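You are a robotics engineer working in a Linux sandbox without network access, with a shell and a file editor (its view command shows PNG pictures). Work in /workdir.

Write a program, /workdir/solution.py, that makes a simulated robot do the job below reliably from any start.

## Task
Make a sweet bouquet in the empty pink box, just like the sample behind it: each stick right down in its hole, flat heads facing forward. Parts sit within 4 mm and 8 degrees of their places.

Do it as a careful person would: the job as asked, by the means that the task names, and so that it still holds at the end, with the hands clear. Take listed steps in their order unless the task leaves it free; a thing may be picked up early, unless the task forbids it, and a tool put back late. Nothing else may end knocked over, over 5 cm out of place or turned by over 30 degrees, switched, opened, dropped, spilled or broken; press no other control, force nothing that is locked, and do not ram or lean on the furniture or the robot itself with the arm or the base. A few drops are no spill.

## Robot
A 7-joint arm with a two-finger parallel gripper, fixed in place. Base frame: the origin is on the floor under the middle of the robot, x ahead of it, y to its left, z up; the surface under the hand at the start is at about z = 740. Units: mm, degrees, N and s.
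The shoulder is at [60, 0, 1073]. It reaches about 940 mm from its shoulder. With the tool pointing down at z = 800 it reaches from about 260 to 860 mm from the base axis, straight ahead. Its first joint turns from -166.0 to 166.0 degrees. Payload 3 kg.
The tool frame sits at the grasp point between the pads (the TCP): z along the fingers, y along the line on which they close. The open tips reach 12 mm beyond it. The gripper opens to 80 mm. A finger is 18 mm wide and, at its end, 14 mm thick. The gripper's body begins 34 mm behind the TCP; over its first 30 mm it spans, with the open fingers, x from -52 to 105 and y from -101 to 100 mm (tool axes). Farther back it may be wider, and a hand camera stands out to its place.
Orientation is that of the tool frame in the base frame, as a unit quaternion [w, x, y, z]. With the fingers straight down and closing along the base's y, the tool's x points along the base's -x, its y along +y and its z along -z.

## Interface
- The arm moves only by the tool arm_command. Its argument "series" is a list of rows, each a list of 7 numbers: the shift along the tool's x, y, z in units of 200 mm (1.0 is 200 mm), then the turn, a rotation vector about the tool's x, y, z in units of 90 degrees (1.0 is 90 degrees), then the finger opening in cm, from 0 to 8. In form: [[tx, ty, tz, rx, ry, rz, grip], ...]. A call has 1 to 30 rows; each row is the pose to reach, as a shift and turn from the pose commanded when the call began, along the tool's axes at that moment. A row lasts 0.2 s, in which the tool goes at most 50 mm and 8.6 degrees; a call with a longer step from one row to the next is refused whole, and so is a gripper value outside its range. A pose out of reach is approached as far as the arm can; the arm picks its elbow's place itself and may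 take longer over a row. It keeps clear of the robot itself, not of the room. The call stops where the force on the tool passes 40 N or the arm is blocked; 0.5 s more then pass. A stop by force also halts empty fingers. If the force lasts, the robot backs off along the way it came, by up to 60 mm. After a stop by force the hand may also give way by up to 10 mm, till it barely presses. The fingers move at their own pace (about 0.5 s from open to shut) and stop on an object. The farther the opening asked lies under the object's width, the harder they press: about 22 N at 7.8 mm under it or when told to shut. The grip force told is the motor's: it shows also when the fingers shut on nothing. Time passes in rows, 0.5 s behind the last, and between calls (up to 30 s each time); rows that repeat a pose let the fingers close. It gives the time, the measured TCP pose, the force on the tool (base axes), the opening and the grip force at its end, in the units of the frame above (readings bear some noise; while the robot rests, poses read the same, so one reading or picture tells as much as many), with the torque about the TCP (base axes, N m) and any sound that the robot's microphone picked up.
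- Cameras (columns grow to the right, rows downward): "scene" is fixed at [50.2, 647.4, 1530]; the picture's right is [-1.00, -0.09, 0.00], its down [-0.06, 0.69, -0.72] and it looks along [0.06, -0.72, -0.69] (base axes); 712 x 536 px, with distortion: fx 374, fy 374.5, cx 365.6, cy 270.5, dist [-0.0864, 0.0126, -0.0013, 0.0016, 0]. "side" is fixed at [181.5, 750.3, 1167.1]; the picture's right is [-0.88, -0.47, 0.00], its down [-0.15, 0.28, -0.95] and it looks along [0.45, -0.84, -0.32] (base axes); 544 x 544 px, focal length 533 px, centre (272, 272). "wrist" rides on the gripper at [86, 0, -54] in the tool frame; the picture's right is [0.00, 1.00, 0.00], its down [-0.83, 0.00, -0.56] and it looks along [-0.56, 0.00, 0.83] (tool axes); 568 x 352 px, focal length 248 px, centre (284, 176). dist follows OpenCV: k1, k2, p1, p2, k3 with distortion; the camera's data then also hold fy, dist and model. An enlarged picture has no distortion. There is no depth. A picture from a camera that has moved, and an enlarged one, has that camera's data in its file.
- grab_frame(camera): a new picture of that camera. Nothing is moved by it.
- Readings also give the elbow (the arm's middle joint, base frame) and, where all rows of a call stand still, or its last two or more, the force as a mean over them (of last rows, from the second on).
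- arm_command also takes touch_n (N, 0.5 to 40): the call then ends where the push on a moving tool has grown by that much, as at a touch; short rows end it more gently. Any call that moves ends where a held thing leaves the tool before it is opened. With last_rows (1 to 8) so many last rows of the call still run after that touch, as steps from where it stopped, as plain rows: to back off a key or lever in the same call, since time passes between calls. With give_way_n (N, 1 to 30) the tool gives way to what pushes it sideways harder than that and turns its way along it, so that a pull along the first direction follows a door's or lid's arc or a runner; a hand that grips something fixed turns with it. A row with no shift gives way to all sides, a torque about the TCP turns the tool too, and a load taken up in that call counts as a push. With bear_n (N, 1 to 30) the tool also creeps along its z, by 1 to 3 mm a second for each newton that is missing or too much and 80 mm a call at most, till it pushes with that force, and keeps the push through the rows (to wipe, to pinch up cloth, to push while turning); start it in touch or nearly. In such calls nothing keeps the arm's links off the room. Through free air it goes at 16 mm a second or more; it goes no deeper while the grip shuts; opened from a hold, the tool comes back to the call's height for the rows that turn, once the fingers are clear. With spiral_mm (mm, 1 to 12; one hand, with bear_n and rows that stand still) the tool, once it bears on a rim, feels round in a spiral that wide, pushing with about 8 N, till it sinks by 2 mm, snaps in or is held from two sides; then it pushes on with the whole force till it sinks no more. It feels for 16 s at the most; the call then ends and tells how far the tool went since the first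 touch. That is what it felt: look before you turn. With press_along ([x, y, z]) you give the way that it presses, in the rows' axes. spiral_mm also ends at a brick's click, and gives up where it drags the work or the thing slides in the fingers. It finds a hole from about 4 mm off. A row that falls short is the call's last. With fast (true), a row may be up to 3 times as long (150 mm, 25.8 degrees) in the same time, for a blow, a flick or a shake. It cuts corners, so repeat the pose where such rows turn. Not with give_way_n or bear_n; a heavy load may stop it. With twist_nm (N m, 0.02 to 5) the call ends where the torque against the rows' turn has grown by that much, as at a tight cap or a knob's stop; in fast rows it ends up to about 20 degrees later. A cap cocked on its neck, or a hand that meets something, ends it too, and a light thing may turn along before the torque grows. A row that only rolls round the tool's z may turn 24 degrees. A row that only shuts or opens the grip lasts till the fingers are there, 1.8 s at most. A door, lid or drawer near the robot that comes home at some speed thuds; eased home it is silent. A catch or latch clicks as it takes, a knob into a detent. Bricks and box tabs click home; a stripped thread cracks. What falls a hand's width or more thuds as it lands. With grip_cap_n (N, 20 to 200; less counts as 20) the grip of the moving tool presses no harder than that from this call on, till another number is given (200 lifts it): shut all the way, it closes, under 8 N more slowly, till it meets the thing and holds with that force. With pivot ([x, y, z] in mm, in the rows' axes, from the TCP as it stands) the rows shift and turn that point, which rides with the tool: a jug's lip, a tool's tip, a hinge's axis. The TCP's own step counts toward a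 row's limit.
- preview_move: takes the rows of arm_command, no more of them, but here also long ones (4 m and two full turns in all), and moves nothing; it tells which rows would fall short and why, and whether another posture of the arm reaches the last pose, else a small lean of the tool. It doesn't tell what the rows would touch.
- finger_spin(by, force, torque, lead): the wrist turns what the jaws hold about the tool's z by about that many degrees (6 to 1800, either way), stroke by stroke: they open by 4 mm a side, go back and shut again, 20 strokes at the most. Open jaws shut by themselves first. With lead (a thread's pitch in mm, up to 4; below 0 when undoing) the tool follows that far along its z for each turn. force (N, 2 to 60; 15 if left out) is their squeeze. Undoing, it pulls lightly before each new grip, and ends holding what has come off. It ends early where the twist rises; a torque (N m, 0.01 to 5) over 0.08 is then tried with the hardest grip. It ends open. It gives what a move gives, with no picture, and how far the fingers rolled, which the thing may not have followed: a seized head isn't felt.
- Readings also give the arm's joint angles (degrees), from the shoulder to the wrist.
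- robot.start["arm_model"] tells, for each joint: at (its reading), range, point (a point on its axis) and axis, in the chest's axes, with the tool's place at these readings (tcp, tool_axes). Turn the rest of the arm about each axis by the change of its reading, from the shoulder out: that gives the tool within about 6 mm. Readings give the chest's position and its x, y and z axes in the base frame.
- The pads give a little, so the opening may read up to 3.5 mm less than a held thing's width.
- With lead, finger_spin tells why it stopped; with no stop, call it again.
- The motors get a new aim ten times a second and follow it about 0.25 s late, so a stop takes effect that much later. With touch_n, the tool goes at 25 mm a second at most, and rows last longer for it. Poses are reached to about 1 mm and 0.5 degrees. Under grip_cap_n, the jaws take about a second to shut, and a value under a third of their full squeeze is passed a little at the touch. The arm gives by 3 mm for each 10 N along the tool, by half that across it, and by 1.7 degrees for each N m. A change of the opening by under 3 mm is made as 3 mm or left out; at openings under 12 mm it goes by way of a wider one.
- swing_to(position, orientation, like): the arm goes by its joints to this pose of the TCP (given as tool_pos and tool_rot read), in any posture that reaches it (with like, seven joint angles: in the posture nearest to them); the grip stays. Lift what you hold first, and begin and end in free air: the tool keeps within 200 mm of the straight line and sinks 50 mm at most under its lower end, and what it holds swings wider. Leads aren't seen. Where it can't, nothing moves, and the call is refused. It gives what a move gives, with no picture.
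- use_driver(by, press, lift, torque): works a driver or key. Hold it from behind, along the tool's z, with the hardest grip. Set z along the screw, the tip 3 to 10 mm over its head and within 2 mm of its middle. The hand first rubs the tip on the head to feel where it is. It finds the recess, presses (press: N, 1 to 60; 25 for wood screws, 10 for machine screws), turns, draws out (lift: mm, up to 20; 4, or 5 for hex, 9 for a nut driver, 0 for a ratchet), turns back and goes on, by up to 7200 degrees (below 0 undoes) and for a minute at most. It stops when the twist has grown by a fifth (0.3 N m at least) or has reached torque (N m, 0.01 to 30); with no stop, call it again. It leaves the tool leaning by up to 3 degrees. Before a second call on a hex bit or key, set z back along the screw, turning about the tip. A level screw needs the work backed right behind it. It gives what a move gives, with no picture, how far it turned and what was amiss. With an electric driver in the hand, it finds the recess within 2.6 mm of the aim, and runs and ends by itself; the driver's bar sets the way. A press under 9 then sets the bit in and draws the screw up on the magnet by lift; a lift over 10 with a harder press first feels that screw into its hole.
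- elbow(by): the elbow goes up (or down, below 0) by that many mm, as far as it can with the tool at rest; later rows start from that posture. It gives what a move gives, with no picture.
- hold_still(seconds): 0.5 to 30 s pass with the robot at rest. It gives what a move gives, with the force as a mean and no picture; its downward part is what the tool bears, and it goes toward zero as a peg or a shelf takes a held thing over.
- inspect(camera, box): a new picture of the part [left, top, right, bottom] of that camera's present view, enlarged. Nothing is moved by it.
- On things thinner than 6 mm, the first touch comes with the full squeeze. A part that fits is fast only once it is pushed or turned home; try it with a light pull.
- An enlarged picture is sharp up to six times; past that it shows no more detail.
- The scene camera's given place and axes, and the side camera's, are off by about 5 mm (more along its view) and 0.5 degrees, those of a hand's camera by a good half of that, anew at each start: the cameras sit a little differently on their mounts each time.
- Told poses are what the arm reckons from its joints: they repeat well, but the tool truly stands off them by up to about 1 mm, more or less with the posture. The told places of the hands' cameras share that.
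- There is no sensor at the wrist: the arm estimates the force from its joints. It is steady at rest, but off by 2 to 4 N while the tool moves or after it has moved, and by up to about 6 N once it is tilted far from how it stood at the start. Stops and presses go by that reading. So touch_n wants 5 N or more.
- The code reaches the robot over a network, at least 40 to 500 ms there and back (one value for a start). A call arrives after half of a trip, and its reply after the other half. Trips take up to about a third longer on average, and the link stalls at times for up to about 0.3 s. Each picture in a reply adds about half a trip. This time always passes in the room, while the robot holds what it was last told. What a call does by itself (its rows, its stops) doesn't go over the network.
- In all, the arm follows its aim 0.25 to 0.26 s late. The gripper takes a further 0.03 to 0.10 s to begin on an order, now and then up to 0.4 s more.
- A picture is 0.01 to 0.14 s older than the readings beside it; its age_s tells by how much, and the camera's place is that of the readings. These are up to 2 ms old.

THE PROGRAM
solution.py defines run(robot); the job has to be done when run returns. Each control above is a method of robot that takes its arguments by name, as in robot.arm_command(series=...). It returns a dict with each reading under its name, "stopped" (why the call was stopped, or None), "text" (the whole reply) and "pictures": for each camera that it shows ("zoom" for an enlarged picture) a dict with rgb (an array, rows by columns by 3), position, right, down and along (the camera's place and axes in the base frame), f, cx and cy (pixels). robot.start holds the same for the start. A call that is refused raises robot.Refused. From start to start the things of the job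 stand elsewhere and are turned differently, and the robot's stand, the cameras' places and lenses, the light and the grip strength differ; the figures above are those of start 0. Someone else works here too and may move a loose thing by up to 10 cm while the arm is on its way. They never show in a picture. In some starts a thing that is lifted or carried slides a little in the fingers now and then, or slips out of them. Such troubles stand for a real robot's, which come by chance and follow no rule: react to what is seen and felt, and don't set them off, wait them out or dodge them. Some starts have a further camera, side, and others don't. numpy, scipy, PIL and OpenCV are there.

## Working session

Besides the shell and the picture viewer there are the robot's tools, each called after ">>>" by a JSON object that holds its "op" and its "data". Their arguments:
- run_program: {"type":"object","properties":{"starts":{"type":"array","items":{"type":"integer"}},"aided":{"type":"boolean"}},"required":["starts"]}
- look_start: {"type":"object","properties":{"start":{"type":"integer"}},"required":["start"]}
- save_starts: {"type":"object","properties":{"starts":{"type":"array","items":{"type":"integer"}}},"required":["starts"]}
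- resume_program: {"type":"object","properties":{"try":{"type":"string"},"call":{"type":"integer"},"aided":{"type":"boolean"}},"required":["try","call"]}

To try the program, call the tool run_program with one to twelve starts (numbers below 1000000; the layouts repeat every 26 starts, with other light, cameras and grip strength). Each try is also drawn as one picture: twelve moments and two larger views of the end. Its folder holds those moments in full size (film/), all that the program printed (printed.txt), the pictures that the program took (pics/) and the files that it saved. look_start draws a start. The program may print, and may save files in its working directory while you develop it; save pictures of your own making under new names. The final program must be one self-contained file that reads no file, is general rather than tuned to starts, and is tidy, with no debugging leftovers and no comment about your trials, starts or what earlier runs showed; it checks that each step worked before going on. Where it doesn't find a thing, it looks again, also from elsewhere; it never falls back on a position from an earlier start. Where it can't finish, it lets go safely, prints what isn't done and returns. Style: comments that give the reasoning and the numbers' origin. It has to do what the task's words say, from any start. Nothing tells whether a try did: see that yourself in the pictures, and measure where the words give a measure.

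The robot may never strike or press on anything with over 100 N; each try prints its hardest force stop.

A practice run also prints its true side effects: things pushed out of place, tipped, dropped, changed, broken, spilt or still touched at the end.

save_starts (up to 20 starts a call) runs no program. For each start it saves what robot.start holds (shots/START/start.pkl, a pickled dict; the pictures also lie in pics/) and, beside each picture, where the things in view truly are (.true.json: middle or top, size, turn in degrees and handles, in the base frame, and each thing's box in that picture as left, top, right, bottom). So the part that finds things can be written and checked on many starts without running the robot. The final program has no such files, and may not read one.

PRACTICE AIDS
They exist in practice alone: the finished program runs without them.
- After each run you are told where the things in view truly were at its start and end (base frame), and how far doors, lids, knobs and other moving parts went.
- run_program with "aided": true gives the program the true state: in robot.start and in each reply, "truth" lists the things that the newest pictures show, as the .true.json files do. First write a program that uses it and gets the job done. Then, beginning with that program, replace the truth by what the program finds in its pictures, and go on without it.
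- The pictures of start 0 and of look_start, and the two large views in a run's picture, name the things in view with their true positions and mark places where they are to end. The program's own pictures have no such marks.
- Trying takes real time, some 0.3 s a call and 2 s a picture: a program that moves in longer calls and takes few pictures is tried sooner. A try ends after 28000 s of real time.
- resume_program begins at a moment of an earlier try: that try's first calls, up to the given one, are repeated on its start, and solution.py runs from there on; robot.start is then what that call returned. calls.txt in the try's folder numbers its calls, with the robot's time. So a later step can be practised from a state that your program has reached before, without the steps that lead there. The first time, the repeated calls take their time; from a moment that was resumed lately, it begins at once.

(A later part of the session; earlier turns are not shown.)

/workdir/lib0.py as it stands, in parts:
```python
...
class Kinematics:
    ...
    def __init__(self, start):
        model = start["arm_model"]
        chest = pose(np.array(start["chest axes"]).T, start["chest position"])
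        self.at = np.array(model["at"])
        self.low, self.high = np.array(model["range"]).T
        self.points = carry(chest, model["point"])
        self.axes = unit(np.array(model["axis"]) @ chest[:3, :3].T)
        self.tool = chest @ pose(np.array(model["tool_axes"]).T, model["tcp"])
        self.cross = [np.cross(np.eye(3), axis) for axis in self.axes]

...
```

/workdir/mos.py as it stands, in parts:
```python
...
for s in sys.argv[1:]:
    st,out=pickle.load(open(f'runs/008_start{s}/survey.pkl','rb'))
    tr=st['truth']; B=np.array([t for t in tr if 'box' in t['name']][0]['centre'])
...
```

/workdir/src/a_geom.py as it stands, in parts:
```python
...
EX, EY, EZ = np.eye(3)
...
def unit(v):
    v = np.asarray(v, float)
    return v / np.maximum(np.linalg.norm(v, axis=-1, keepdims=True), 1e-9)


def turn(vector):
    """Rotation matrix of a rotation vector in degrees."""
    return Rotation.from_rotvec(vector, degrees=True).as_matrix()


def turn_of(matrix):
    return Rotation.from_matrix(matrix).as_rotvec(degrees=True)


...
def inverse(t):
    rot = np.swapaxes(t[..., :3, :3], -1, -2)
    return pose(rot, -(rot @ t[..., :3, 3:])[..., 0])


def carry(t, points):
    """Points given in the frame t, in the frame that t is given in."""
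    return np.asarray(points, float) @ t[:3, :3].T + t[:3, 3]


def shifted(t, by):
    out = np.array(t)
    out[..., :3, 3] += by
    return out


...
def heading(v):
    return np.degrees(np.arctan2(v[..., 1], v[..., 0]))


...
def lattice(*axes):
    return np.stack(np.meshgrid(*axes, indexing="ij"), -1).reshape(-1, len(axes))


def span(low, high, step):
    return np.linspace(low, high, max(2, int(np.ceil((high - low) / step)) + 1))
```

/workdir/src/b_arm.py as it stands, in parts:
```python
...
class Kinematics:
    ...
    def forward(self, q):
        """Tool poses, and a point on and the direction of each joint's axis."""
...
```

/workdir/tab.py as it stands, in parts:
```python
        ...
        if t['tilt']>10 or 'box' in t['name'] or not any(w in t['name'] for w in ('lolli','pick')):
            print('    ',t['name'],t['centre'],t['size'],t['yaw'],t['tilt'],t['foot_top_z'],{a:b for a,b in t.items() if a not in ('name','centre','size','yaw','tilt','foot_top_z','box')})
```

View /workdir/v/a.png

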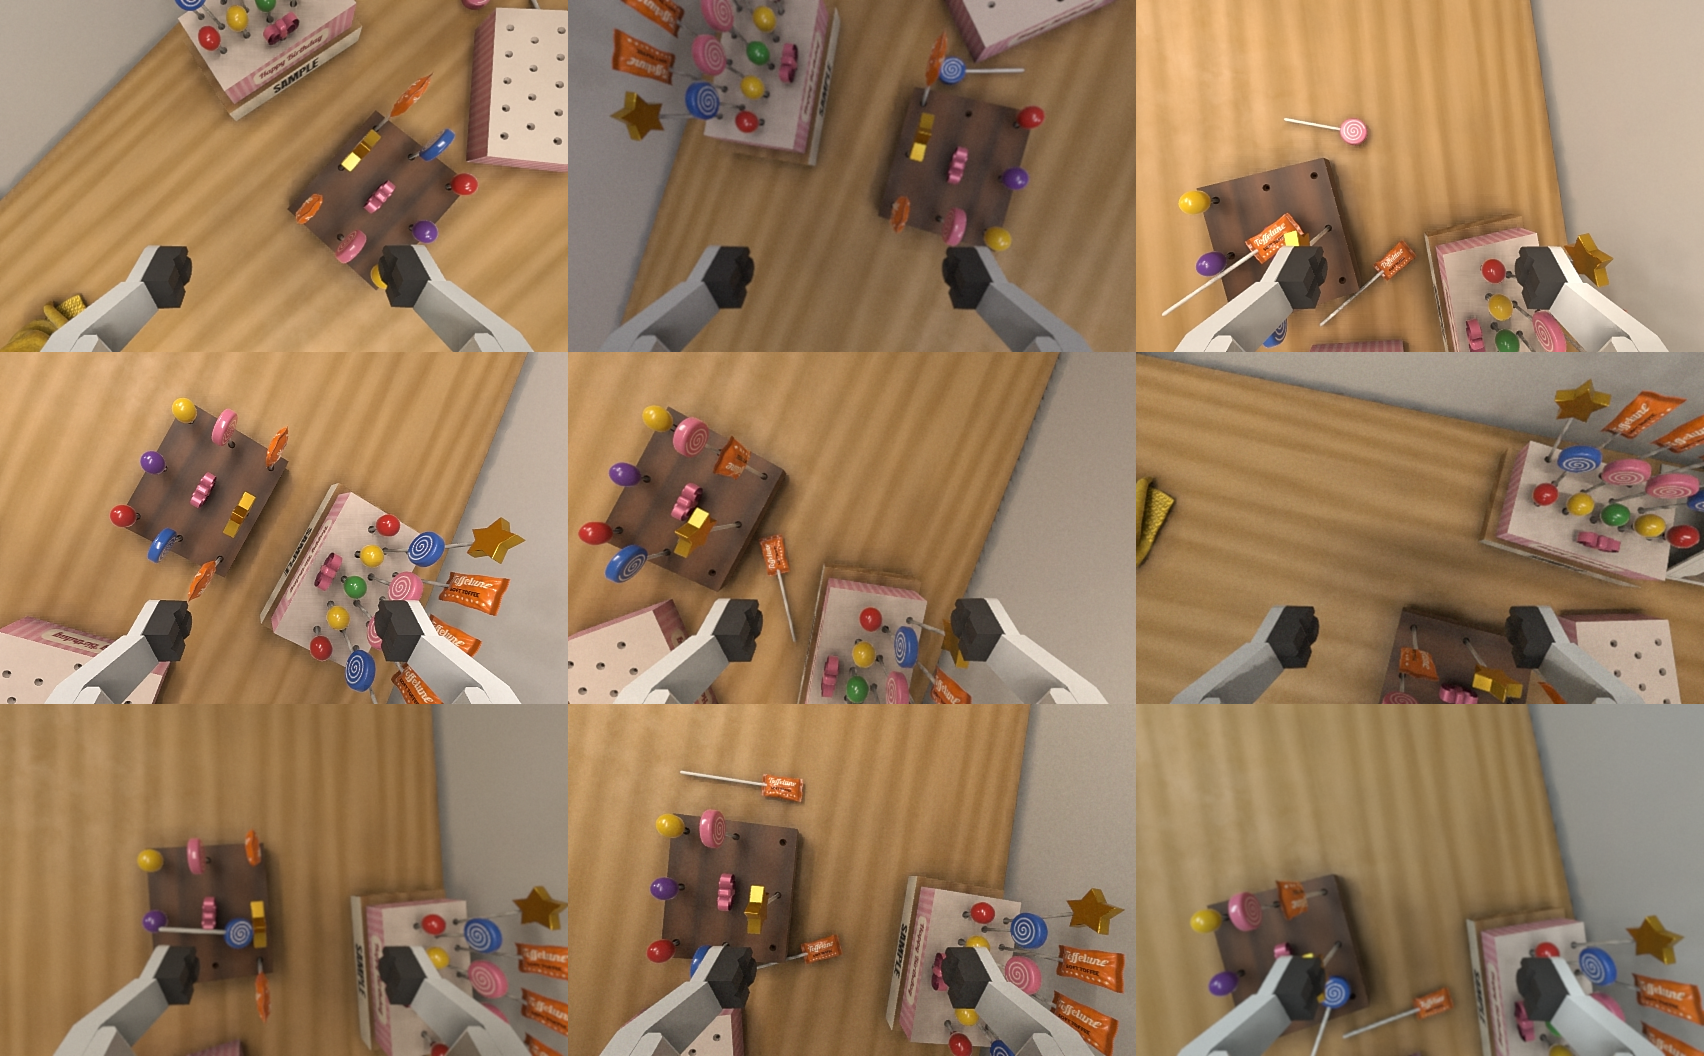

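```bash
cd /workdir; cat > col.py <<'E'
from lib0 import *
import pickle,sys
np.set_printoptions(precision=2,suppress=True,linewidth=150)
def proj(pic,P):
    d=P-pic['position']; z=d@pic['along']
    return np.stack([pic['cx']-.5+pic['f']*(d@pic['right'])/z, pic['cy']-.5+pic['f']*(d@pic['down'])/z],-1)
def lc(rgb):
    l=np.log(cv2.GaussianBlur(rgb.astype(np.float32),(0,0),0.8)+8)
    return np.stack([l[...,0]-l[...,1],l[...,1]-l[...,2],l.max(-1)],-1)
W=700
plots=[np.full((W,W,3),255,np.uint8) for _ in range(2)]
def px(c): return ((c[:,0]+1.3)/3.2*W).astype(int).clip(0,W-1),((2.0-c[:,1])/3.2*W).astype(int).clip(0,W-1)
COL={'ball':(0,0,255),'swir':(255,0,0),'bow ':(255,0,255),'toff':(0,140,255),'star':(0,160,0),'bouq':(120,120,120)}
for s in range(9):
    st,out=pickle.load(open(f'runs/008_start{s}/survey.pkl','rb'))
    ws=[]
    for o in out:
        c=lc(o[3]['rgb']); m=(c[...,0]>0.1)&(c[...,0]<0.5)&(c[...,1]>0.3)&(c[...,1]<0.9); ws.append(np.median(c[m],0))
    ws=np.array(ws); print(s,ws.mean(0),ws.std(0),end=' ')
    w=np.median(ws,0); tops=[]
    for o,wi in zip(out,ws):
        pic=o[3]; c=lc(pic['rgb'])-[w[0],w[1],wi[2]]
        q=c[:240].reshape(-1,3)[::23]; x,y=px(q); plots[1][y,x]=pic['rgb'][:240].reshape(-1,3)[::23][:,::-1]
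        for t in st['truth']:
            if t['tilt']>10: continue
            k=t['name'][:4]; P=np.array(t['centre'],float); P[2]=t['foot_top_z'][1]-{'ball':13,'swir':20,'bow ':8,'toff':28,'star':22,'bouq':0}[k]
            u=proj(pic,P).astype(int)
            if 10<u[0]<558 and 10<u[1]<230:
                q=c[u[1]-2:u[1]+3,u[0]-2:u[0]+3].reshape(-1,3); x,y=px(q); plots[0][y,x]=COL[k]
                if k=='bouq': tops.append(np.median(c[u[1]-9:u[1]+9,u[0]-9:u[0]+9].reshape(-1,3),0))
    print('top',np.median(tops,0))
for p in plots:
    for v in np.arange(-1,2,0.5):
        x,y=px(np.array([[v,v]])); cv2.line(p,(x[0],0),(x[0],W),(200,200,200)); cv2.line(p,(0,y[0]),(W,y[0]),(200,200,200))
        cv2.putText(p,str(v),(x[0],W-5),0,0.4,0); cv2.putText(p,str(v),(2,y[0]),0,0.4,0)
cv2.imwrite('v/a.png',np.hstack(plots))
E
python3 col.py
```

```text
0 [0.25 0.42 5.14] [0.01 0.01 0.07] top [-0.14 -0.31  0.24]
1 [0.25 0.36 4.91] [0.01 0.   0.08] top [-0.15 -0.31  0.32]
2 [0.27 0.42 5.29] [0.01 0.01 0.08] top [-0.19 -0.3   0.26]
3 [0.27 0.41 5.11] [0.01 0.   0.09] top [-0.15 -0.31  0.31]
4 [0.28 0.43 5.11] [0.01 0.01 0.07] top [-0.15 -0.3   0.32]
5 [0.25 0.4  5.06] [0.01 0.01 0.08] top [-0.14 -0.3   0.24]
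6 [0.27 0.44 5.  ] [0.   0.   0.05] top [-0.15 -0.3   0.32]
7 [0.28 0.43 4.99] [0.   0.01 0.09] top [-0.15 -0.3   0.3 ]
8 [0.19 0.36 4.99] [0.   0.01 0.08] top [-0.14 -0.3   0.33]
```

View /workdir/v/a.png

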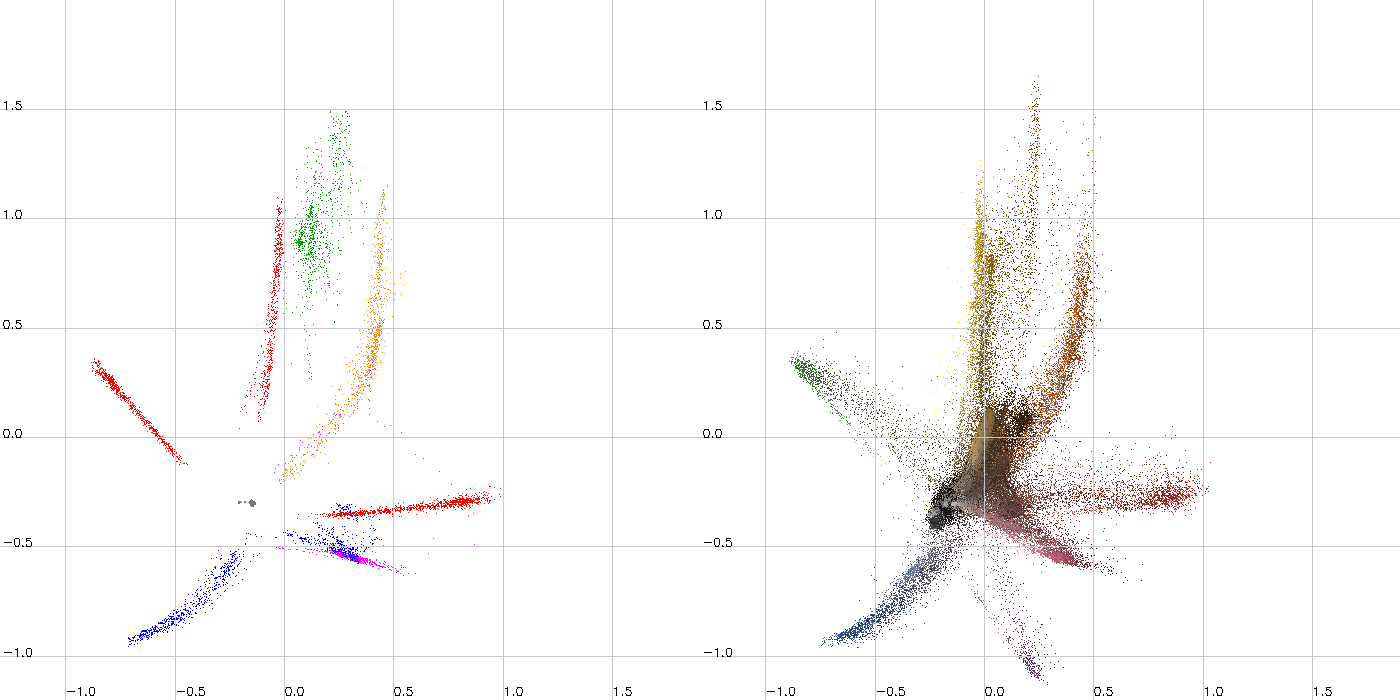

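```bash
cd /workdir
cat > src/c_things.py <<'E'

# ---------------------------------------------------------------- the things of the job
# All sizes are in mm and were measured on the kit itself in enlarged pictures.

TABLE_Z = 740.0             # told; the calibration on the box refines it
STICK_RADIUS = 2.25
HOLE_DEPTH = 30.0
MOUTH_RADIUS = 5.2          # the holes are countersunk


def ring(rx, rz, count=32):
    a = np.arange(count) * 2 * np.pi / count
    return np.c_[rx * np.cos(a), np.zeros(count), rz * np.sin(a)]


def both_faces(points, half):
    return np.r_[points + half * EY, points - half * EY]


def ball_points():
    k = np.arange(300) + 0.5            # a golden-angle spiral covers a sphere evenly
    z = 1 - k / 150
    return 13.5 * np.c_[np.sqrt(1 - z * z) * np.cos(2.4 * k), np.sqrt(1 - z * z) * np.sin(2.4 * k), z]


def swirl_points():
    layers = [(20, 0), (20, 3), (19.2, 5), (17, 6)]
    return np.vstack([both_faces(ring(r, r, 48), half) for r, half in layers]
                     + [both_faces(ring(r, r, 2 * r), 6) for r in (4, 11)])


def toffee_points():
    """A pillow: full thickness in the middle, flat at the seams."""
    u, v = lattice(span(-1, 1, 0.25), span(-1, 1, 0.15)).T
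    half = 0.5 + 6.5 * np.sqrt(1 - u ** 2) * (1 - v ** 2) ** 0.8
    x, z = u * (15.5 + v ** 2), 28.5 * v
    return np.r_[np.c_[x, half, z], np.c_[x, -half, z]]


def star_points():
    a = np.arange(11) * np.pi / 5
    corners = np.c_[np.sin(a), 0 * a, np.cos(a)] * np.where(np.arange(11) % 2, 12.0, 24.2)[:, None]
    outline = np.vstack([corners[:-1] + s * np.diff(corners, axis=0) for s in (0, 0.33, 0.67)])
    return np.r_[outline, both_faces(np.r_[outline, ring(5, 5, 5)], 6)]


def bow_points():
    loops = np.vstack([ring(10, 9, 20) + side * 12.5 * EX for side in (-1, 1)])
    return np.r_[loops, both_faces(loops, 6.5), both_faces(ring(4, 7, 8), 8)]


class Kind:
    """A sort of sweet. Its frame is in the middle of the head: z up the stick, y out of the
    flat face. `reach` is the way from there to the stick's tip."""

    def __init__(self, name, colours, reach, head):
        self.name, self.colours, self.reach, self.head = name, colours, reach, head
        self.half = np.abs(head).max(0)
        self.tip = -reach * EZ
        self.neck = -head[:, 2].min()
        self.stick = span(-reach + STICK_RADIUS, -self.neck, 4)[:, None] * EZ
        # the whole sweet as small balls (x, y, z, radius), for clearances
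        _, spread = np.unique(np.round(head / 4), axis=0, return_index=True)
        self.body = np.r_[np.c_[head[spread], np.full(len(spread), 0.3)],
                          np.c_[self.stick, np.full(len(self.stick), STICK_RADIUS)]]


BALL = Kind("ball", ("red", "yellow", "green", "purple"), 64.5, ball_points())
SWIRL = Kind("swirl", ("blue", "pink"), 100.0, swirl_points())
BOW = Kind("bow", ("pink",), 46.0, bow_points())
TOFFEE = Kind("toffee", ("orange",), 141.5, toffee_points())
STAR = Kind("star", ("gold",), 140.0, star_points())
KINDS = (BALL, SWIRL, BOW, TOFFEE, STAR)


class Holder:
    """A block with holes. Its frame is in the middle of its top, with -y to the front. A
    hole's frame is in its mouth, with z out of it and y as the holder's."""

    def __init__(self, name, size, holes, shade):
        self.name, self.size, self.shade = name, np.array(size, float), shade
        self.holes = np.array([pose(turn(fan * EY), (x, y, 0)) for x, y, fan in holes])
        self.pose = None

    def seat(self, hole, kind):
        """The pose of a sweet that stands right down in a hole and faces forward."""
        return self.pose @ self.holes[hole] @ pose(pos=(kind.reach - HOLE_DEPTH) * EZ)

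    def distance(self, points):
        """Signed distance from the block."""
        local = (points - self.pose[:3, 3]) @ self.pose[:3, :3] + self.size[2] / 2 * EZ
        return box_distance(np.abs(local) - self.size / 2)

    def outline(self, step=6.0):
        """Points along the top's rim, with their outward normals."""
        points, normals = [], []
        for axis, side in itertools.product((0, 1), (-1, 1)):
            along = span(-self.size[1 - axis] / 2, self.size[1 - axis] / 2, step)[:, None]
            normal = side * np.eye(3)[axis]
            points.append(normal * self.size / 2 + along * np.eye(3)[1 - axis])
            normals.append(np.tile(normal, (len(along), 1)))
        return np.vstack(points), np.vstack(normals)


def box_distance(excess):
    """Signed distance from a box, given by how much each coordinate passes its half size."""
    return np.sqrt((np.maximum(excess, 0) ** 2).sum(-1)) + np.minimum(excess.max(-1), 0)


def bouquet_box(name, height=45):
    """Each hole as x, y and the angle by which it fans out sideways (the sample's sticks)."""
    rows = {-48: [(0, 0)], -16: [(0, 0), (38, 7), (76, 14)], 16: [(20, 4), (60, 12)],
            47: [(0, 0), (38, 8.7), (76, 17)]}
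    holes = sorted({(side * x, y, side * fan) for y, row in rows.items() for x, fan in row
                    for side in (-1, 1)}, key=lambda hole: (hole[1], hole[0]))
    return Holder(name, (210, 132, height), holes, "white")


def stand():
    holes = [(x, y, 0) for y in (-60, 0, 60) for x in (-74, 0, 74)]
    return Holder("stand", (188, 160, 36), holes, "dark")


class Sweet:
    def __init__(self, kind, colour, place):
        self.kind, self.colour, self.pose = kind, colour, place
        self.holder = self.hole = None      # where its stick is in, if anywhere

    def __str__(self):
        return f"{self.colour} {self.kind.name}"

    def body(self):
        return np.c_[carry(self.pose, self.kind.body[:, :3]), self.kind.body[:, 3]]


def hand_boxes(opening):
    """The hand as boxes in the tool frame (lower and upper corner): the told sizes, and the
    rest as pictures of the hand show it. The first two are the fingertips."""
    w = opening / 2
    finger = [(9, w, w + 14, -8, 12), (10.5, w + 4, w + 21, -18, -8), (10.5, w + 8, w + 27, -34, -18)]
    boxes = [((-x, min(s * a, s * b), low), (x, max(s * a, s * b), high))
             for x, a, b, low, high in finger for s in (-1, 1)]
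    boxes += [((-22, -103, -120), (22, 105, -34)),      # body and its cable
              ((-52, -25, -84), (-22, 25, -40)),        # block on the body's back
              ((68, -14, -78), (106, 14, -35)),         # camera
              ((22, -7, -96), (72, 7, -56)),            # its bracket
              ((-33, -50, -100), (33, 50, -65)),        # flange
              ((10, -80, -145), (80, -10, -100)),       # knob on the last link
              ((-46, -46, -295), (46, 46, -100))]       # last link
    return np.array(boxes, float)


def corners(box):
    return lattice(*box.T)

E
cat > src/d_view.py <<'E'

# ---------------------------------------------------------------- pictures

# Colours are told by two log ratios, a = log(red / green) and b = log(green / blue), taken
# relative to the table's wood, which removes the light's strength and the camera's cast.
# Each entry is the range of a and of b that the stuff shows between gloss and shadow.
SHADES = {
    "wood": (-0.09, 0.09, -0.13, 0.24),
    "red": (0.45, 1.60, -0.44, -0.08),
    "pink": (0.14, 0.80, -0.72, -0.45),
    "purple": (0.00, 0.50, -1.50, -0.76),
    "blue": (-1.30, -0.27, -1.40, -0.60),
    "green": (-1.40, -0.45, -0.20, 0.80),
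    "orange": (0.26, 0.75, -0.02, 1.90),
    "yellow": (-0.35, 0.02, 0.32, 2.20),
    "gold": (-0.35, 0.33, 0.36, 2.20),
    "white": (-0.28, -0.07, -0.45, -0.22),
    "dark": (-0.08, 0.26, -0.40, -0.10),
}
GREY = np.array([-0.19, -0.33])
COLOURS = [colour for colour in SHADES if any(colour in kind.colours for kind in KINDS)]
# the wrist camera in the tool frame, as told: right, down, along; place
MOUNT = pose(unit([[0, 1, 0], [-0.829, 0, -0.559], [-0.559, 0, 0.829]]).T, [86, 0, -54])


def disc(radius):
    size = 2 * max(1, int(round(radius))) + 1
    return cv2.getStructuringElement(cv2.MORPH_ELLIPSE, (size, size))


def fill_hull(mask, pixels):
    hull = cv2.convexHull(np.clip(pixels, -3000, 3000).round().astype(np.int32))
    cv2.fillConvexPoly(mask, hull, 1)


class Camera:
    """What is learnt about the wrist camera in this start."""

    def __init__(self):
        self.error = np.eye(4)      # its true pose in the frame of its told pose
        self.wood = None            # a, b and log brightness of the table


class View:
    def __init__(self, picture, camera, opening):
        self.camera, self.rgb, self.f = camera, picture["rgb"], picture["f"]
        axes = np.array([picture["right"], picture["down"], picture["along"]]).T
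        self.told = pose(Rotation.from_matrix(axes).as_matrix(), picture["position"])
        self.tool = self.told @ inverse(MOUNT)
        self.centre = np.array([picture["cx"], picture["cy"]]) - 0.5     # pixels count from 0
        self.size = np.array(self.rgb.shape[1::-1])
        self.hidden = np.zeros(self.rgb.shape[:2], np.uint8)
        for box in hand_boxes(opening)[:6]:
            fill_hull(self.hidden, self.project(carry(self.tool, corners(box))))
        self.log = np.log(cv2.GaussianBlur(self.rgb.astype(np.float32), (0, 0), 0.8) + 8)
        red, green, blue = np.moveaxis(self.log, -1, 0)
        tone = np.dstack([red - green, green - blue, self.log.max(-1)])
        # wood is the commonest warm colour; only its brightness changes between pictures
        middle, spread = ((0.27, 0.45), (0.15, 0.2)) if camera.wood is None else (camera.wood[:2], 0.08)
        woody = (np.abs(tone[..., :2] - middle) < spread).all(-1)
        if camera.wood is None:
            camera.wood = np.median(tone[woody], 0) if woody.any() else np.array([*middle, 5.0])
        light = np.median(tone[woody, 2]) if woody.mean() > 0.05 else camera.wood[2]
        self.tone = tone - np.array([*camera.wood[:2], light], np.float32)
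        self.masks = {}

    @property
    def pose(self):
        return self.told @ self.camera.error

    @property
    def eye(self):
        return self.pose[:3, 3]

    def project(self, points, place=None):
        place = self.pose if place is None else place
        local = (points - place[:3, 3]) @ place[:3, :3]
        return self.centre + self.f * local[..., :2] / np.maximum(local[..., 2:], 1)

    def scale(self, points):
        """Pixels for each mm at these points."""
        return self.f / np.maximum((points - self.eye) @ self.pose[:3, 2], 1)

    def rays(self, pixels):
        flat = (pixels - self.centre) / self.f
        return unit(np.concatenate([flat, np.ones_like(flat[..., :1])], -1) @ self.pose[:3, :3].T)

    def sample(self, image, pixels, outside=0):
        """Values of an image between its pixels; takes any shape of pixel array."""
        flat = pixels.reshape(-1, 2)
        padded = np.resize(flat, (-(-len(flat) // 1024) or 1, 1024, 2)).astype(np.float32)
        values = cv2.remap(np.asarray(image, np.float32), padded, None, cv2.INTER_LINEAR,
                           borderValue=(outside,) * 4)
        return values.reshape(-1, *image.shape[2:])[:len(flat)].reshape(pixels.shape[:-1] + image.shape[2:])

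    def shows(self, pixels):
        """Whether pixels lie in the picture and are not hidden by the hand."""
        return self.sample(self.hidden, pixels, outside=1) < 0.01

    def mask(self, shade):
        if shade not in self.masks:
            a, b, light = np.moveaxis(self.tone, -1, 0)
            if shade == "sweet":
                found = np.any([self.mask(colour) for colour in COLOURS], 0)
            else:
                a0, a1, b0, b1 = SHADES[shade]
                found = (a > a0) & (a < a1) & (b > b0) & (b < b1)
            if shade == "gold":         # a star's facet may mirror the lamp and turn pale
                found |= (a < -0.1) & (b > -0.1) & (light > 0.25)
            elif shade == "wood":
                found &= light > -0.65
            elif shade == "white":
                found &= light > -0.25
            elif shade == "dark":
                found &= light < -0.3
            self.masks[shade] = found.astype(np.uint8)
        return self.masks[shade]


def plan_view(views, shade, cells):
    """For points on a level: in how many views each shows the shade, and is seen at all."""
    hits, seen = np.zeros(cells.shape[:-1]), np.zeros(cells.shape[:-1])
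    for view in views:
        pixels = view.project(cells)
        shown = view.shows(pixels)
        hits += shown * view.sample(view.mask(shade), pixels)
        seen += shown
    return hits, seen


def level_grid(centre, half, step, z):
    axis = np.arange(-half, half + step / 2, step)
    y, x = np.meshgrid(centre[1] + axis, centre[0] + axis, indexing="ij")
    return np.dstack([x, y, np.full_like(x, z)])

E
cat > dev.py <<'E'
import glob,pickle,sys,time
src=''.join(open(f).read() for f in sorted(glob.glob('/workdir/src/*.py')))
open('/workdir/lib.py','w').write(src)
from lib import *
import lib
np.set_printoptions(precision=1,suppress=True,linewidth=170)
def mont(ims,n,fn='v/a.png',scale=1):
    ims=list(ims); h=max(i.shape[0] for i in ims); w=max(i.shape[1] for i in ims)
    ims=[np.pad(i,((0,h-i.shape[0]),(0,w-i.shape[1]),(0,0))) for i in ims]
    while len(ims)%n: ims.append(np.zeros_like(ims[0]))
    m=np.vstack([np.hstack(ims[i:i+n]) for i in range(0,len(ims),n)])[:,:,::-1]
    if scale!=1: m=cv2.resize(m,None,fx=scale,fy=scale,interpolation=cv2.INTER_AREA)
    cv2.imwrite(fn,m)
PAL=dict(wood=(90,70,40),dark=(40,20,20),white=(220,220,220),gold=(200,150,0),yellow=(255,255,0),red=(255,0,0),pink=(255,130,200),purple=(140,0,220),blue=(0,80,255),green=(0,200,0),orange=(255,120,0))
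def labels(v):
    im=np.zeros_like(v.rgb)
    for k,c in PAL.items(): im[v.mask(k)>0]=c
    im[v.hidden>0]=im[v.hidden>0]//2+np.array([0,60,60],np.uint8)
    return im
def load8(s):
    st,out=pickle.load(open(f'runs/008_start{s}/survey.pkl','rb'))
    cam=Camera(); return st,cam,[View(o[3],cam,80) for o in out]
E
cat > t.py <<'E'
from dev import *
ims=[]
for s,i in ((0,3),(1,3),(2,3),(3,7),(4,3),(5,5),(6,3),(7,4),(8,5)):
    st,cam,vs=load8(s); ims.append(labels(vs[i]))
mont(ims,3)
for s in range(40):
    d=pickle.load(open(f'shots/{s}/start.pkl','rb'))['pictures']
    if 'side' in d:
        p=d['side']; x=d['scene']['position']-p['position']; z=x@p['along']; u=p['cx']+p['f']*(x@p['right'])/z; v=p['cy']+p['f']*(x@p['down'])/z
        if z>0 and 0<u<544 and 0<v<544: print(s,u,v,z)
    else: print(s,'no side')
E
python3 t.py
```

```text
(no output)
```

View /workdir/v/a.png

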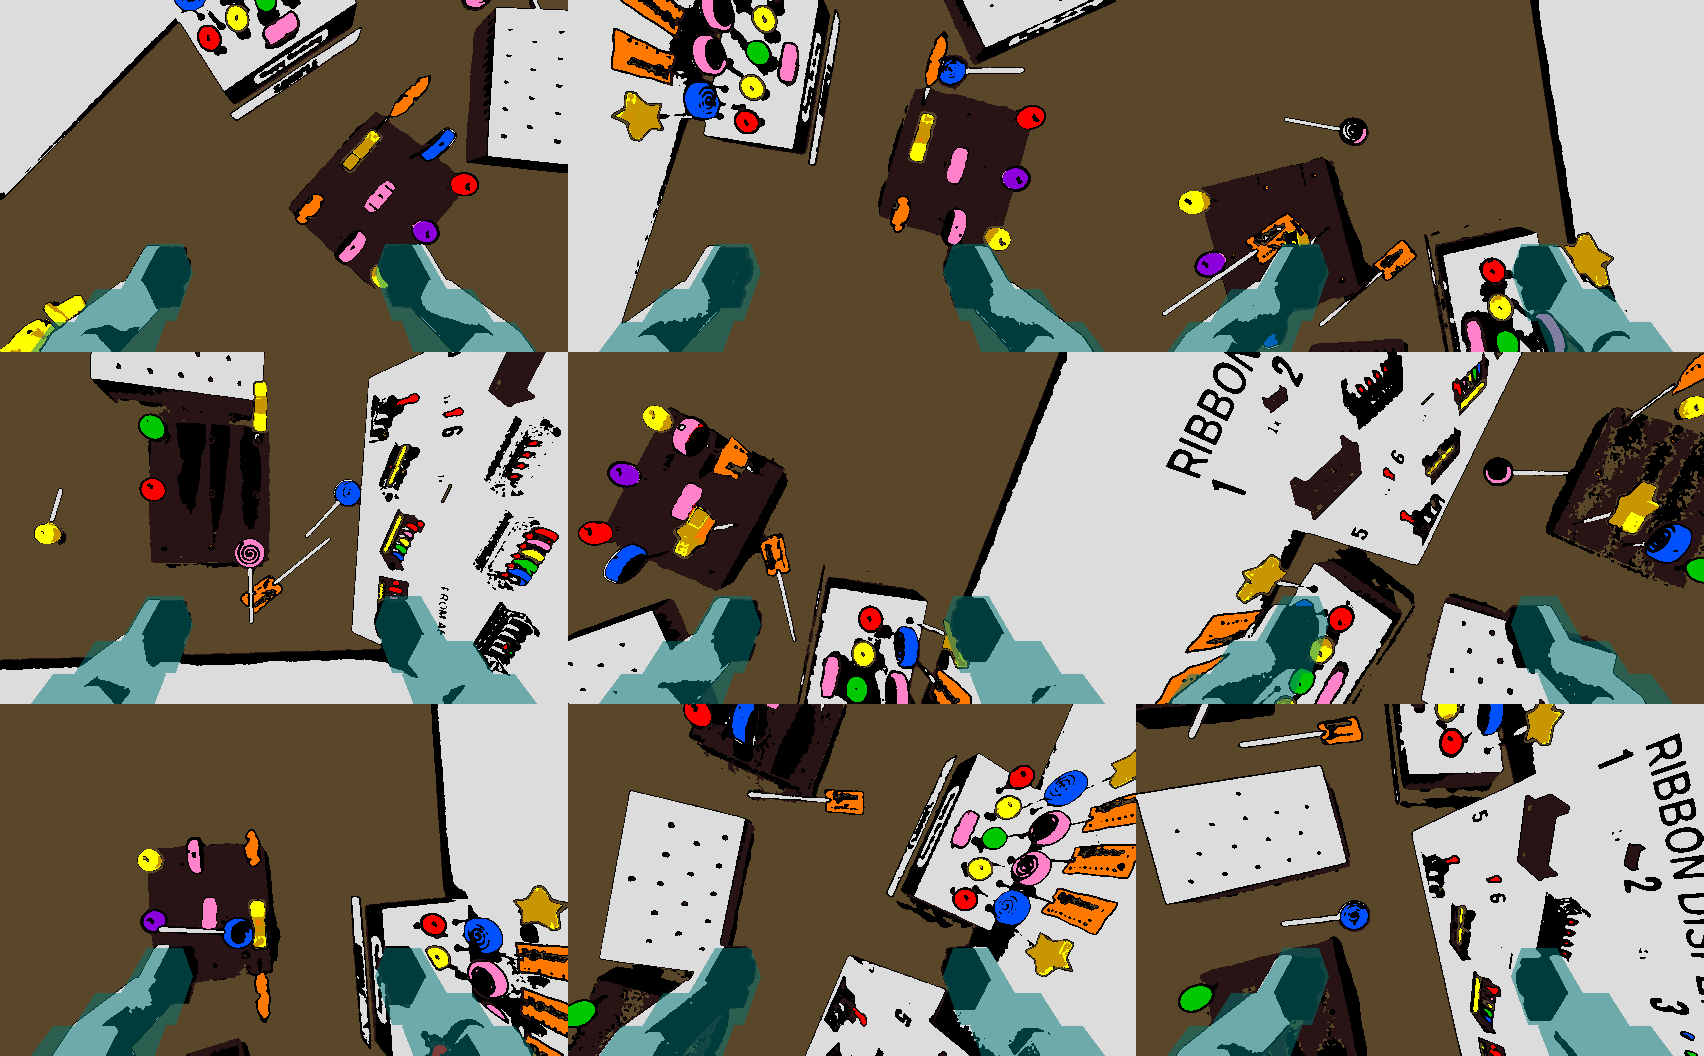

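```bash
cd /workdir; python3 - <<'E'
s=open('src/d_view.py').read()
s=s.replace('"pink": (0.14, 0.80, -0.72, -0.45)','"pink": (-0.03, 0.80, -0.72, -0.36)')
s=s.replace('"dark": (-0.08, 0.26, -0.40, -0.10)','"dark": (-0.08, 0.26, -0.40, 0.24)')
s=s.replace('''            elif shade == "wood":''','''            elif shade == "pink":       # pale pink lies near grey; pale red just above it
                found &= b < GREY[1] - 0.2 * (a - GREY[0])
            elif shade == "wood":''')
s=s.replace("found &= light < -0.3","found &= light < np.where(b < -0.1, -0.3, -0.65)")
open('src/d_view.py','w').write(s)
E
cat > src/e_find.py <<'E'

# ---------------------------------------------------------------- finding the table and the blocks

class Table:
    """The table top as far as it has been seen. A wall may stand at any edge but the one
    toward the robot, and whatever else hides the wood for good counts as a tall pillar."""

    STEP, HALF = 5.0, 1300.0
    PILLAR_HEIGHT = 310.0       # the instruction card is the tallest thing about

    def __init__(self, views, z):
        self.z = z
        self.cells = level_grid((0, 0), self.HALF, self.STEP, z)
        self.hits, self.seen = plan_view(views, "wood", self.cells)
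        wood = cv2.morphologyEx((self.hits > 0.6 * self.seen).astype(np.uint8), cv2.MORPH_OPEN, disc(4))
        self.found = wood.sum() * self.STEP ** 2 > 300 ** 2
        if not self.found:
            return
        parts, count = ndimage.label(cv2.dilate(wood, disc(12)))
        wood &= parts == np.argmax(ndimage.sum(wood, parts, range(count + 1)))
        # the true rim of the wood, not that of the pictures, lines up with the table's axes
        rim = (cv2.dilate(wood, disc(1)) > wood) & (cv2.erode(np.uint8(self.seen > 0), disc(6)) > 0)
        rim = self.cells[rim] + np.random.default_rng(0).uniform(-2.5, 2.5, (rim.sum(), 3))

        def sharpness(yaw):
            along = rim @ turn(yaw * EZ)[:, :2] + 2 * self.HALF
            return sum((np.bincount((column / 6).astype(int)) ** 2).sum() for column in along.T)

        self.axes = turn(max(np.arange(0, 90, 0.5), key=sharpness) * EZ)
        along = self.cells[wood > 0] @ self.axes[:, :2]
        self.edges, self.walls = [], []
        for axis, side in itertools.product((0, 1), (-1, 1)):
            # the outermost 100 cells are left out: a strip of 500 by 5 mm
            edge = (side * self.axes[:, axis], np.sort(side * along[:, axis])[-100] + self.STEP)
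            self.edges.append(edge)
            if edge[1] > 0:
                self.walls.append(edge)
        self.set_pillars(self.hits < 0.5)

    def inside(self, points):
        """Distance from the nearest edge, below zero off the table."""
        return np.min([offset - points @ normal for normal, offset in self.edges], 0)

    def set_pillars(self, covered):
        """Patches under 60 mm across are sweets or their shadows, and are known better."""
        covered = covered & (self.inside(self.cells) > -60)
        self.pillars = cv2.morphologyEx(covered.astype(np.uint8), cv2.MORPH_OPEN, disc(6))
        self.pillars &= self.inside(self.cells) > 15
        self.to_pillar = self.STEP * (ndimage.distance_transform_edt(1 - self.pillars) - 0.5)

    def leave_out(self, holders):
        covered = self.hits < 0.5
        for holder in holders:
            covered &= holder.distance(self.cells + (holder.pose[2, 3] - self.z) * EZ) > 8
        self.set_pillars(covered)

    def pillar_distance(self, points):
        index = (points[..., 1::-1].reshape(-1, 2).T + self.HALF) / self.STEP
        return ndimage.map_coordinates(self.to_pillar, index, order=1, mode="nearest").reshape(points.shape[:-1])

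    def distance(self, points):
        """Distance from the walls and the pillars."""
        above = points[..., 2] - self.z - self.PILLAR_HEIGHT
        nearest = box_distance(np.stack([self.pillar_distance(points), above], -1))
        for normal, offset in self.walls:
            nearest = np.minimum(nearest, offset - points @ normal)
        return nearest


def search_holder(holder, views, top, centre, half):
    """Likely poses of a block, the best first: its top shows its shade, the band round it
    does not. Sweets may hide either, so they count for neither."""
    step, band = 3.0, 5
    cells = level_grid(centre, half, step, top)
    hits, seen = plan_view(views, holder.shade, cells)
    seen = seen - plan_view(views, "sweet", cells)[0]
    evidence = ((2 * hits - seen) / np.maximum(seen, 1)).astype(np.float32)
    inner = tuple(int(n) // 2 * 2 + 1 for n in holder.size[:2] / step)
    outer = tuple(n + 2 * band for n in inner)
    middle = (len(cells) - 1) / 2
    best, best_yaw = np.full(evidence.shape, -9.0), np.zeros(evidence.shape)
    for yaw in range(0, 180, 3):
        warp = cv2.getRotationMatrix2D((middle, middle), yaw, 1)
        upright = cv2.warpAffine(evidence, warp, evidence.shape)
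        within, around = (cv2.boxFilter(upright, -1, size, normalize=False) for size in (inner, outer))
        score = within / np.prod(inner) - (around - within) / (np.prod(outer) - np.prod(inner))
        score = cv2.warpAffine(score, warp, evidence.shape, flags=cv2.INTER_LINEAR | cv2.WARP_INVERSE_MAP)
        best_yaw[score > best] = yaw
        best = np.maximum(best, score)
    found = []
    while best.max() > 0.8 and len(found) < 5:      # a clean block scores 2
        at = np.unravel_index(best.argmax(), best.shape)
        found.append(pose(turn(best_yaw[at] * EZ), cells[at]))
        best[np.linalg.norm(cells - cells[at], axis=-1) < 110] = -9
    return found


def hole_contrast(holder, place, views):
    """For each hole, how much darker it looks than the top round it (log of the ratio)."""
    mouths = carry(place, holder.holes[:, :3, 3])[:, None]
    circle = ring(1, 1, 12)[:, [0, 2, 1]]
    total, count = np.zeros(len(mouths)), np.zeros(len(mouths))
    for view in views:
        inner, outer = (view.project(mouths + radius * circle) for radius in (3, 9))
        shown = view.shows(outer).all(1)
        light = view.tone[..., 2]
        total += shown * (np.median(view.sample(light, outer), 1) - view.sample(light, inner).mean(1))
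        count += shown
    return total / np.maximum(count, 1)


def snap_to_holes(holder, place, views, reach=12):
    """The pose near `place`, or turned half round, at which the holes look darkest."""
    best = (-1, place)
    for yaw in np.r_[-4:5:2, 176:185:2]:
        start = place @ pose(turn(yaw * EZ))
        shifts = lattice(span(-reach, reach, 1.5), span(-reach, reach, 1.5), [0])
        mouths = carry(start, holder.holes[:, :3, 3])
        score = 0
        for view in views:
            scale = view.scale(place[:3, 3])
            light = view.tone[..., 2]
            spot = cv2.GaussianBlur(light, (0, 0), 7 * scale) - cv2.GaussianBlur(light, (0, 0), 2.5 * scale)
            pixels = view.project(mouths + shifts[:, None])
            score = score + (np.minimum(view.sample(spot, pixels), 0.15) * view.shows(pixels)).mean(1)
        if score.max() > best[0]:
            best = (score.max(), shifted(start, shifts[score.argmax()]))
    return best[1]


def holder_edges(holder, view, reach, holes):
    """Finds the rims of the top and of the holes within `reach` mm of where they are
    expected. Gives the model's points, the pixels found and the rims' normals there."""
    points, normals = holder.outline()
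    falling = np.full(len(points), holder.shade == "white")
    if holder.shade == "dark":      # a dark top has no rim to see against its own dark side
        away = ((view.eye - carry(holder.pose, points)) * (normals @ holder.pose[:3, :3].T)).sum(1) < 0
        points, normals, falling = points[away], normals[away], falling[away]
    limit = np.full(len(points), float(reach))
    if len(holes):
        spokes = np.tile(ring(1, 1, 20)[:, [0, 2, 1]], (len(holes), 1))
        points = np.r_[points, np.repeat(holder.holes[holes, :3, 3], 20, 0) + MOUTH_RADIUS * spokes]
        normals, falling = np.r_[normals, spokes], np.r_[falling, np.zeros(len(spokes), bool)]
        limit = np.r_[limit, np.full(len(spokes), min(reach, 1.8))]     # not as far as the bore
    offsets = span(-1, 1, 0.05)
    lines = points[:, None] + (limit[:, None] * offsets)[..., None] * normals[:, None]
    pixels = view.project(carry(holder.pose, lines))
    channel = 2 if holder.shade == "white" else 0       # the one that differs most from wood
    rise = np.gradient(view.sample(view.log[..., channel], pixels), axis=1)
    rise *= np.where(falling, -1, 1)[:, None] / (0.05 * limit[:, None])
    peak = rise.argmax(1)
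    rows = np.arange(len(points))
    stripes = (holder.shade == "white") * view.mask("pink")
    clear = view.shows(pixels).all(1) & (view.sample(view.mask("sweet") > stripes, pixels).max(1) < 0.5)
    good = clear & (peak > 0) & (peak < len(offsets) - 1) & (rise[rows, peak] > 0.04)
    tangent = view.project(carry(holder.pose, points + np.cross(normals, EZ))) - pixels[:, len(offsets) // 2]
    return points[good], pixels[rows, peak][good], unit(tangent[good, ::-1] * [1, -1]), clear.sum()


def fit_holder(holder, views, reaches=(4, 2, 1.5), free=None, calibrate=False):
    """Refines a block's pose by its rims, and with `calibrate` its height and the camera's
    mount too. Gives the share of the rims in view that then lie within 0.6 mm."""
    camera, share = views[0].camera, 0.0
    for reach in reaches:
        holes = [] if reach > 4 else range(len(holder.holes)) if free is None else free
        found = [holder_edges(holder, view, reach, list(holes)) for view in views]
        if sum(len(edges[0]) for edges in found) < 25:
            return 0.0

        def moved(x):
            place = holder.pose @ pose(turn(x[2] * EZ), (x[0], x[1], x[3] if calibrate else 0))
            return place, camera.error @ pose(turn(x[7:]), x[4:7]) if calibrate else camera.error

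        def misses(x):
            place, error = moved(x)
            return np.concatenate([
                ((view.project(carry(place, points), view.told @ error) - pixels) * normals).sum(1)
                / view.scale(place[:3, 3]) for view, (points, pixels, normals, _) in zip(views, found)])

        fit = least_squares(lambda x: np.r_[misses(x), 0.01 * x], np.zeros(10 if calibrate else 3),
                            loss="cauchy", f_scale=reach / 5)
        share = (np.abs(misses(fit.x)) < 0.6).sum() / sum(edges[3] for edges in found)
        holder.pose, camera.error = moved(fit.x)
    return share

E
cat > t.py <<'E'
from dev import *
ims=[]
for s in range(9):
    st,cam,vs=load8(s); t0=time.time()
    tb=Table(vs,740); t1=time.time()
    box=bouquet_box('box'); c=search_holder(box,vs,785,(400,200),800)
    t2=time.time()
    cs=[snap_to_holes(box,p,vs) for p in c]; sc=[np.median(hole_contrast(box,p,vs)) for p in cs]
    box.pose=cs[int(np.argmax(sc))]
    sh=fit_holder(box,vs,(8,4,2,1.5),calibrate=True)
    B=[t for t in st['truth'] if 'box' in t['name']][0]
    print(s,np.round(sc,2),box.pose[:3,3]-B['centre'],round(heading(box.pose[:3,0])-B['yaw'],1),round(sh,2),cam.error[:3,3],turn_of(cam.error[:3,:3]),'t',np.diff([t0,t1,t2,time.time()]))
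    sts=[]
    for p in search_holder(stand(),vs,776,box.pose[:3,3],600):
        h=stand(); h.pose=p; sh=fit_holder(h,vs,(8,4,2,1.5)); sts.append(h)
        print('    stand',h.pose[:3,3],round(heading(h.pose[:3,0]),1),round(sh,2),np.round(hole_contrast(h,h.pose,vs),1))
    print('    walls',[(round(heading(n)),round(o)) for n,o in tb.edges])
    tb.leave_out([box]+sts)
    im=np.dstack([tb.hits/np.maximum(tb.seen,1)*200,tb.pillars*200,(tb.inside(tb.cells)>0)*100]).astype(np.uint8)
    ims.append(im[100:,200:][::-1])
mont(ims,5)
E
python3 t.py
```

```text
0 [0.5 0.  0.  0.  0. ] [-0.8  0.2 28.5] 0.4 0.37 [ 0.2  0.1 -4.9] [-0.1  0.2  0.2] t [0.1 0.5 1.1]
    stand [586.6 213.3 776. ] 92.8 0.22 [ 0.2  0.2  0.2  0.2 -0.1  0.3  0.1  0.1  0. ]
    stand [ 587.5 -349.8  776. ] 85.5 0.18 [ 0.3  0.3  0.1  0.3  0.4  0.4  0.1 -0.   0.1]
    stand [1104.2 -353.8  776. ] 84.0 0.0 [ 0.   0.   0.   0.   0.   0.   0.   0.1 -0. ]
    walls [(-180, -235), (0, 1030), (-90, 565), (90, 775)]
1 [0.5 0.  0.  0.  0. ] [-1.  -1.1 33.1] 0.1 0.32 [ 1.3 -2.9 -8.6] [-0.4  0.  -0. ] t [0.1 0.4 1.6]
    stand [589.9 341.  776. ] 90.7 0.1 [ 0.1  0.1 -0.   0.2 -0.   0.1  0.   0.  -0. ]
    stand [ 595.4 -202.9  776. ] -0.0 0.06 [ 0.   0.   0.1  0.1  0.   0.   0.   0.  -0. ]
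    walls [(-180, -235), (0, 1035), (-90, 420), (90, 710)]
2 [0.4 0.  0.  0. ] [ 0.9  0.1 31.8] 0.5 0.38 [ 1.3  0.9 -7.4] [-0.1 -0.  -0.2] t [0.1 0.3 1. ]
    stand [604.8 353.  776. ] 6.7 0.09 [-0.  -0.   0.1  0.   0.   0.   0.2  0.   0.1]
    stand [ 614.6 -202.1  776. ] 179.6 0.08 [ 0.1 -0.  -0.   0.1 -0.  -0.   0.1 -0.   0.2]
    walls [(-180, -235), (0, 1030), (-90, 410), (90, 745)]
3 [0.4 0.  0.1] [ 0.1  0.2 25.8] 0.4 0.44 [ 0.7 -2.  -5.1] [ 0.2 -0.1 -0.2] t [0.1 0.4 0.8]
    stand [295.4 651.6 776. ] 127.7 0.26 [ 0.3  0.3  0.3  0.4 -0.   0.4  0.2  0.   0.1]
    stand [661.1 254.5 776. ] 138.5 0.06 [-0.   0.  -0.  -0.1 -0.   0.   0.  -0.   0. ]
    walls [(-135, -288), (45, 1076), (-45, 514), (135, 744)]
4 [0.5 0.  0. ] [ 0.   1.  29.8] 0.2 0.32 [-0.7 -2.2 -6.3] [-0.3  0.2  0.1] t [0.1 0.4 1. ]
    stand [593.6 347.1 776. ] 82.7 0.19 [ 0.4  0.2  0.1  0.3 -0.   0.2  0.1  0.1  0. ]
    stand [ 603.  -184.1  776. ] 89.4 0.15 [0.2 0.2 0.1 0.1 0.2 0.3 0.4 0.1 0.1]
    walls [(-180, -235), (0, 1030), (-90, 415), (90, 840)]
5 [0.2 0.  0.  0. ] [ 0.  -1.  31.8] 0.1 0.33 [ 1.6 -3.6 -7.6] [-0.2  0.4 -0.2] t [0.1 0.4 0.8]
    stand [308.5 738.6 776. ] 42.2 0.11 [-0.  -0.1  0.1 -0.   0.1  0.  -0.2 -0.1  0.1]
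    stand [647. 363. 776.] 41.0 0.05 [ 0.  -0.   0.1 -0.  -0.   0.1  0.  -0.  -0. ]
    walls [(-134, -336), (46, 1137), (-44, 474), (136, 802)]
6 [0.3 0.  0.  0.  0. ] [-4.3 -2.6 39. ] -0.3 0.29 [ -5.7   2.1 -18.7] [ 0.6 -0.   0.1] t [0.1 0.4 1.1]
    stand [337.1 631.2 776. ] 135.6 0.09 [ 0.1 -0.1 -0.1  0.1 -0.2  0.1 -0.1 -0.  -0. ]
    stand [685.9 217.5 776. ] 41.3 0.08 [ 0.1 -0.   0.1 -0.  -0.   0.  -0.  -0.   0.2]
    walls [(-135, -292), (45, 1073), (-45, 564), (135, 627)]
7 [0.5 0.  0.  0. ] [-1.7 -2.  29.5] 0.3 0.36 [-0.4  1.  -7.3] [ 0.1  0.1 -0. ] t [0.1 0.4 0.9]
    stand [246.3 678.9 776. ] 47.4 0.08 [-0.  -0.   0.1 -0.1 -0.   0.1  0.3  0.   0.1]
    stand [639.8 277.5 776. ] 44.7 0.07 [ 0.  -0.1  0.  -0.   0.  -0.   0.   0.   0. ]
    walls [(-135, -285), (45, 1073), (-45, 461), (135, 811)]
8 [ 0.4  0.   0.   0.  -0. ] [-4.3 -4.3 43.5] 0.2 0.29 [ -5.1  -3.4 -16.4] [-0.4 -0.1 -0.2] t [0.1 0.4 1.2]
    stand [260.8 696.5 776. ] 52.4 0.06 [-0.   0.   0.   0.1  0.1  0.  -0.1  0.   0.1]
    stand [682.3 320.8 776. ] 45.3 0.06 [-0.1  0.   0.   0.  -0.   0.1 -0.  -0.   0.1]
    walls [(-135, -334), (45, 1133), (-45, 465), (135, 719)]
```

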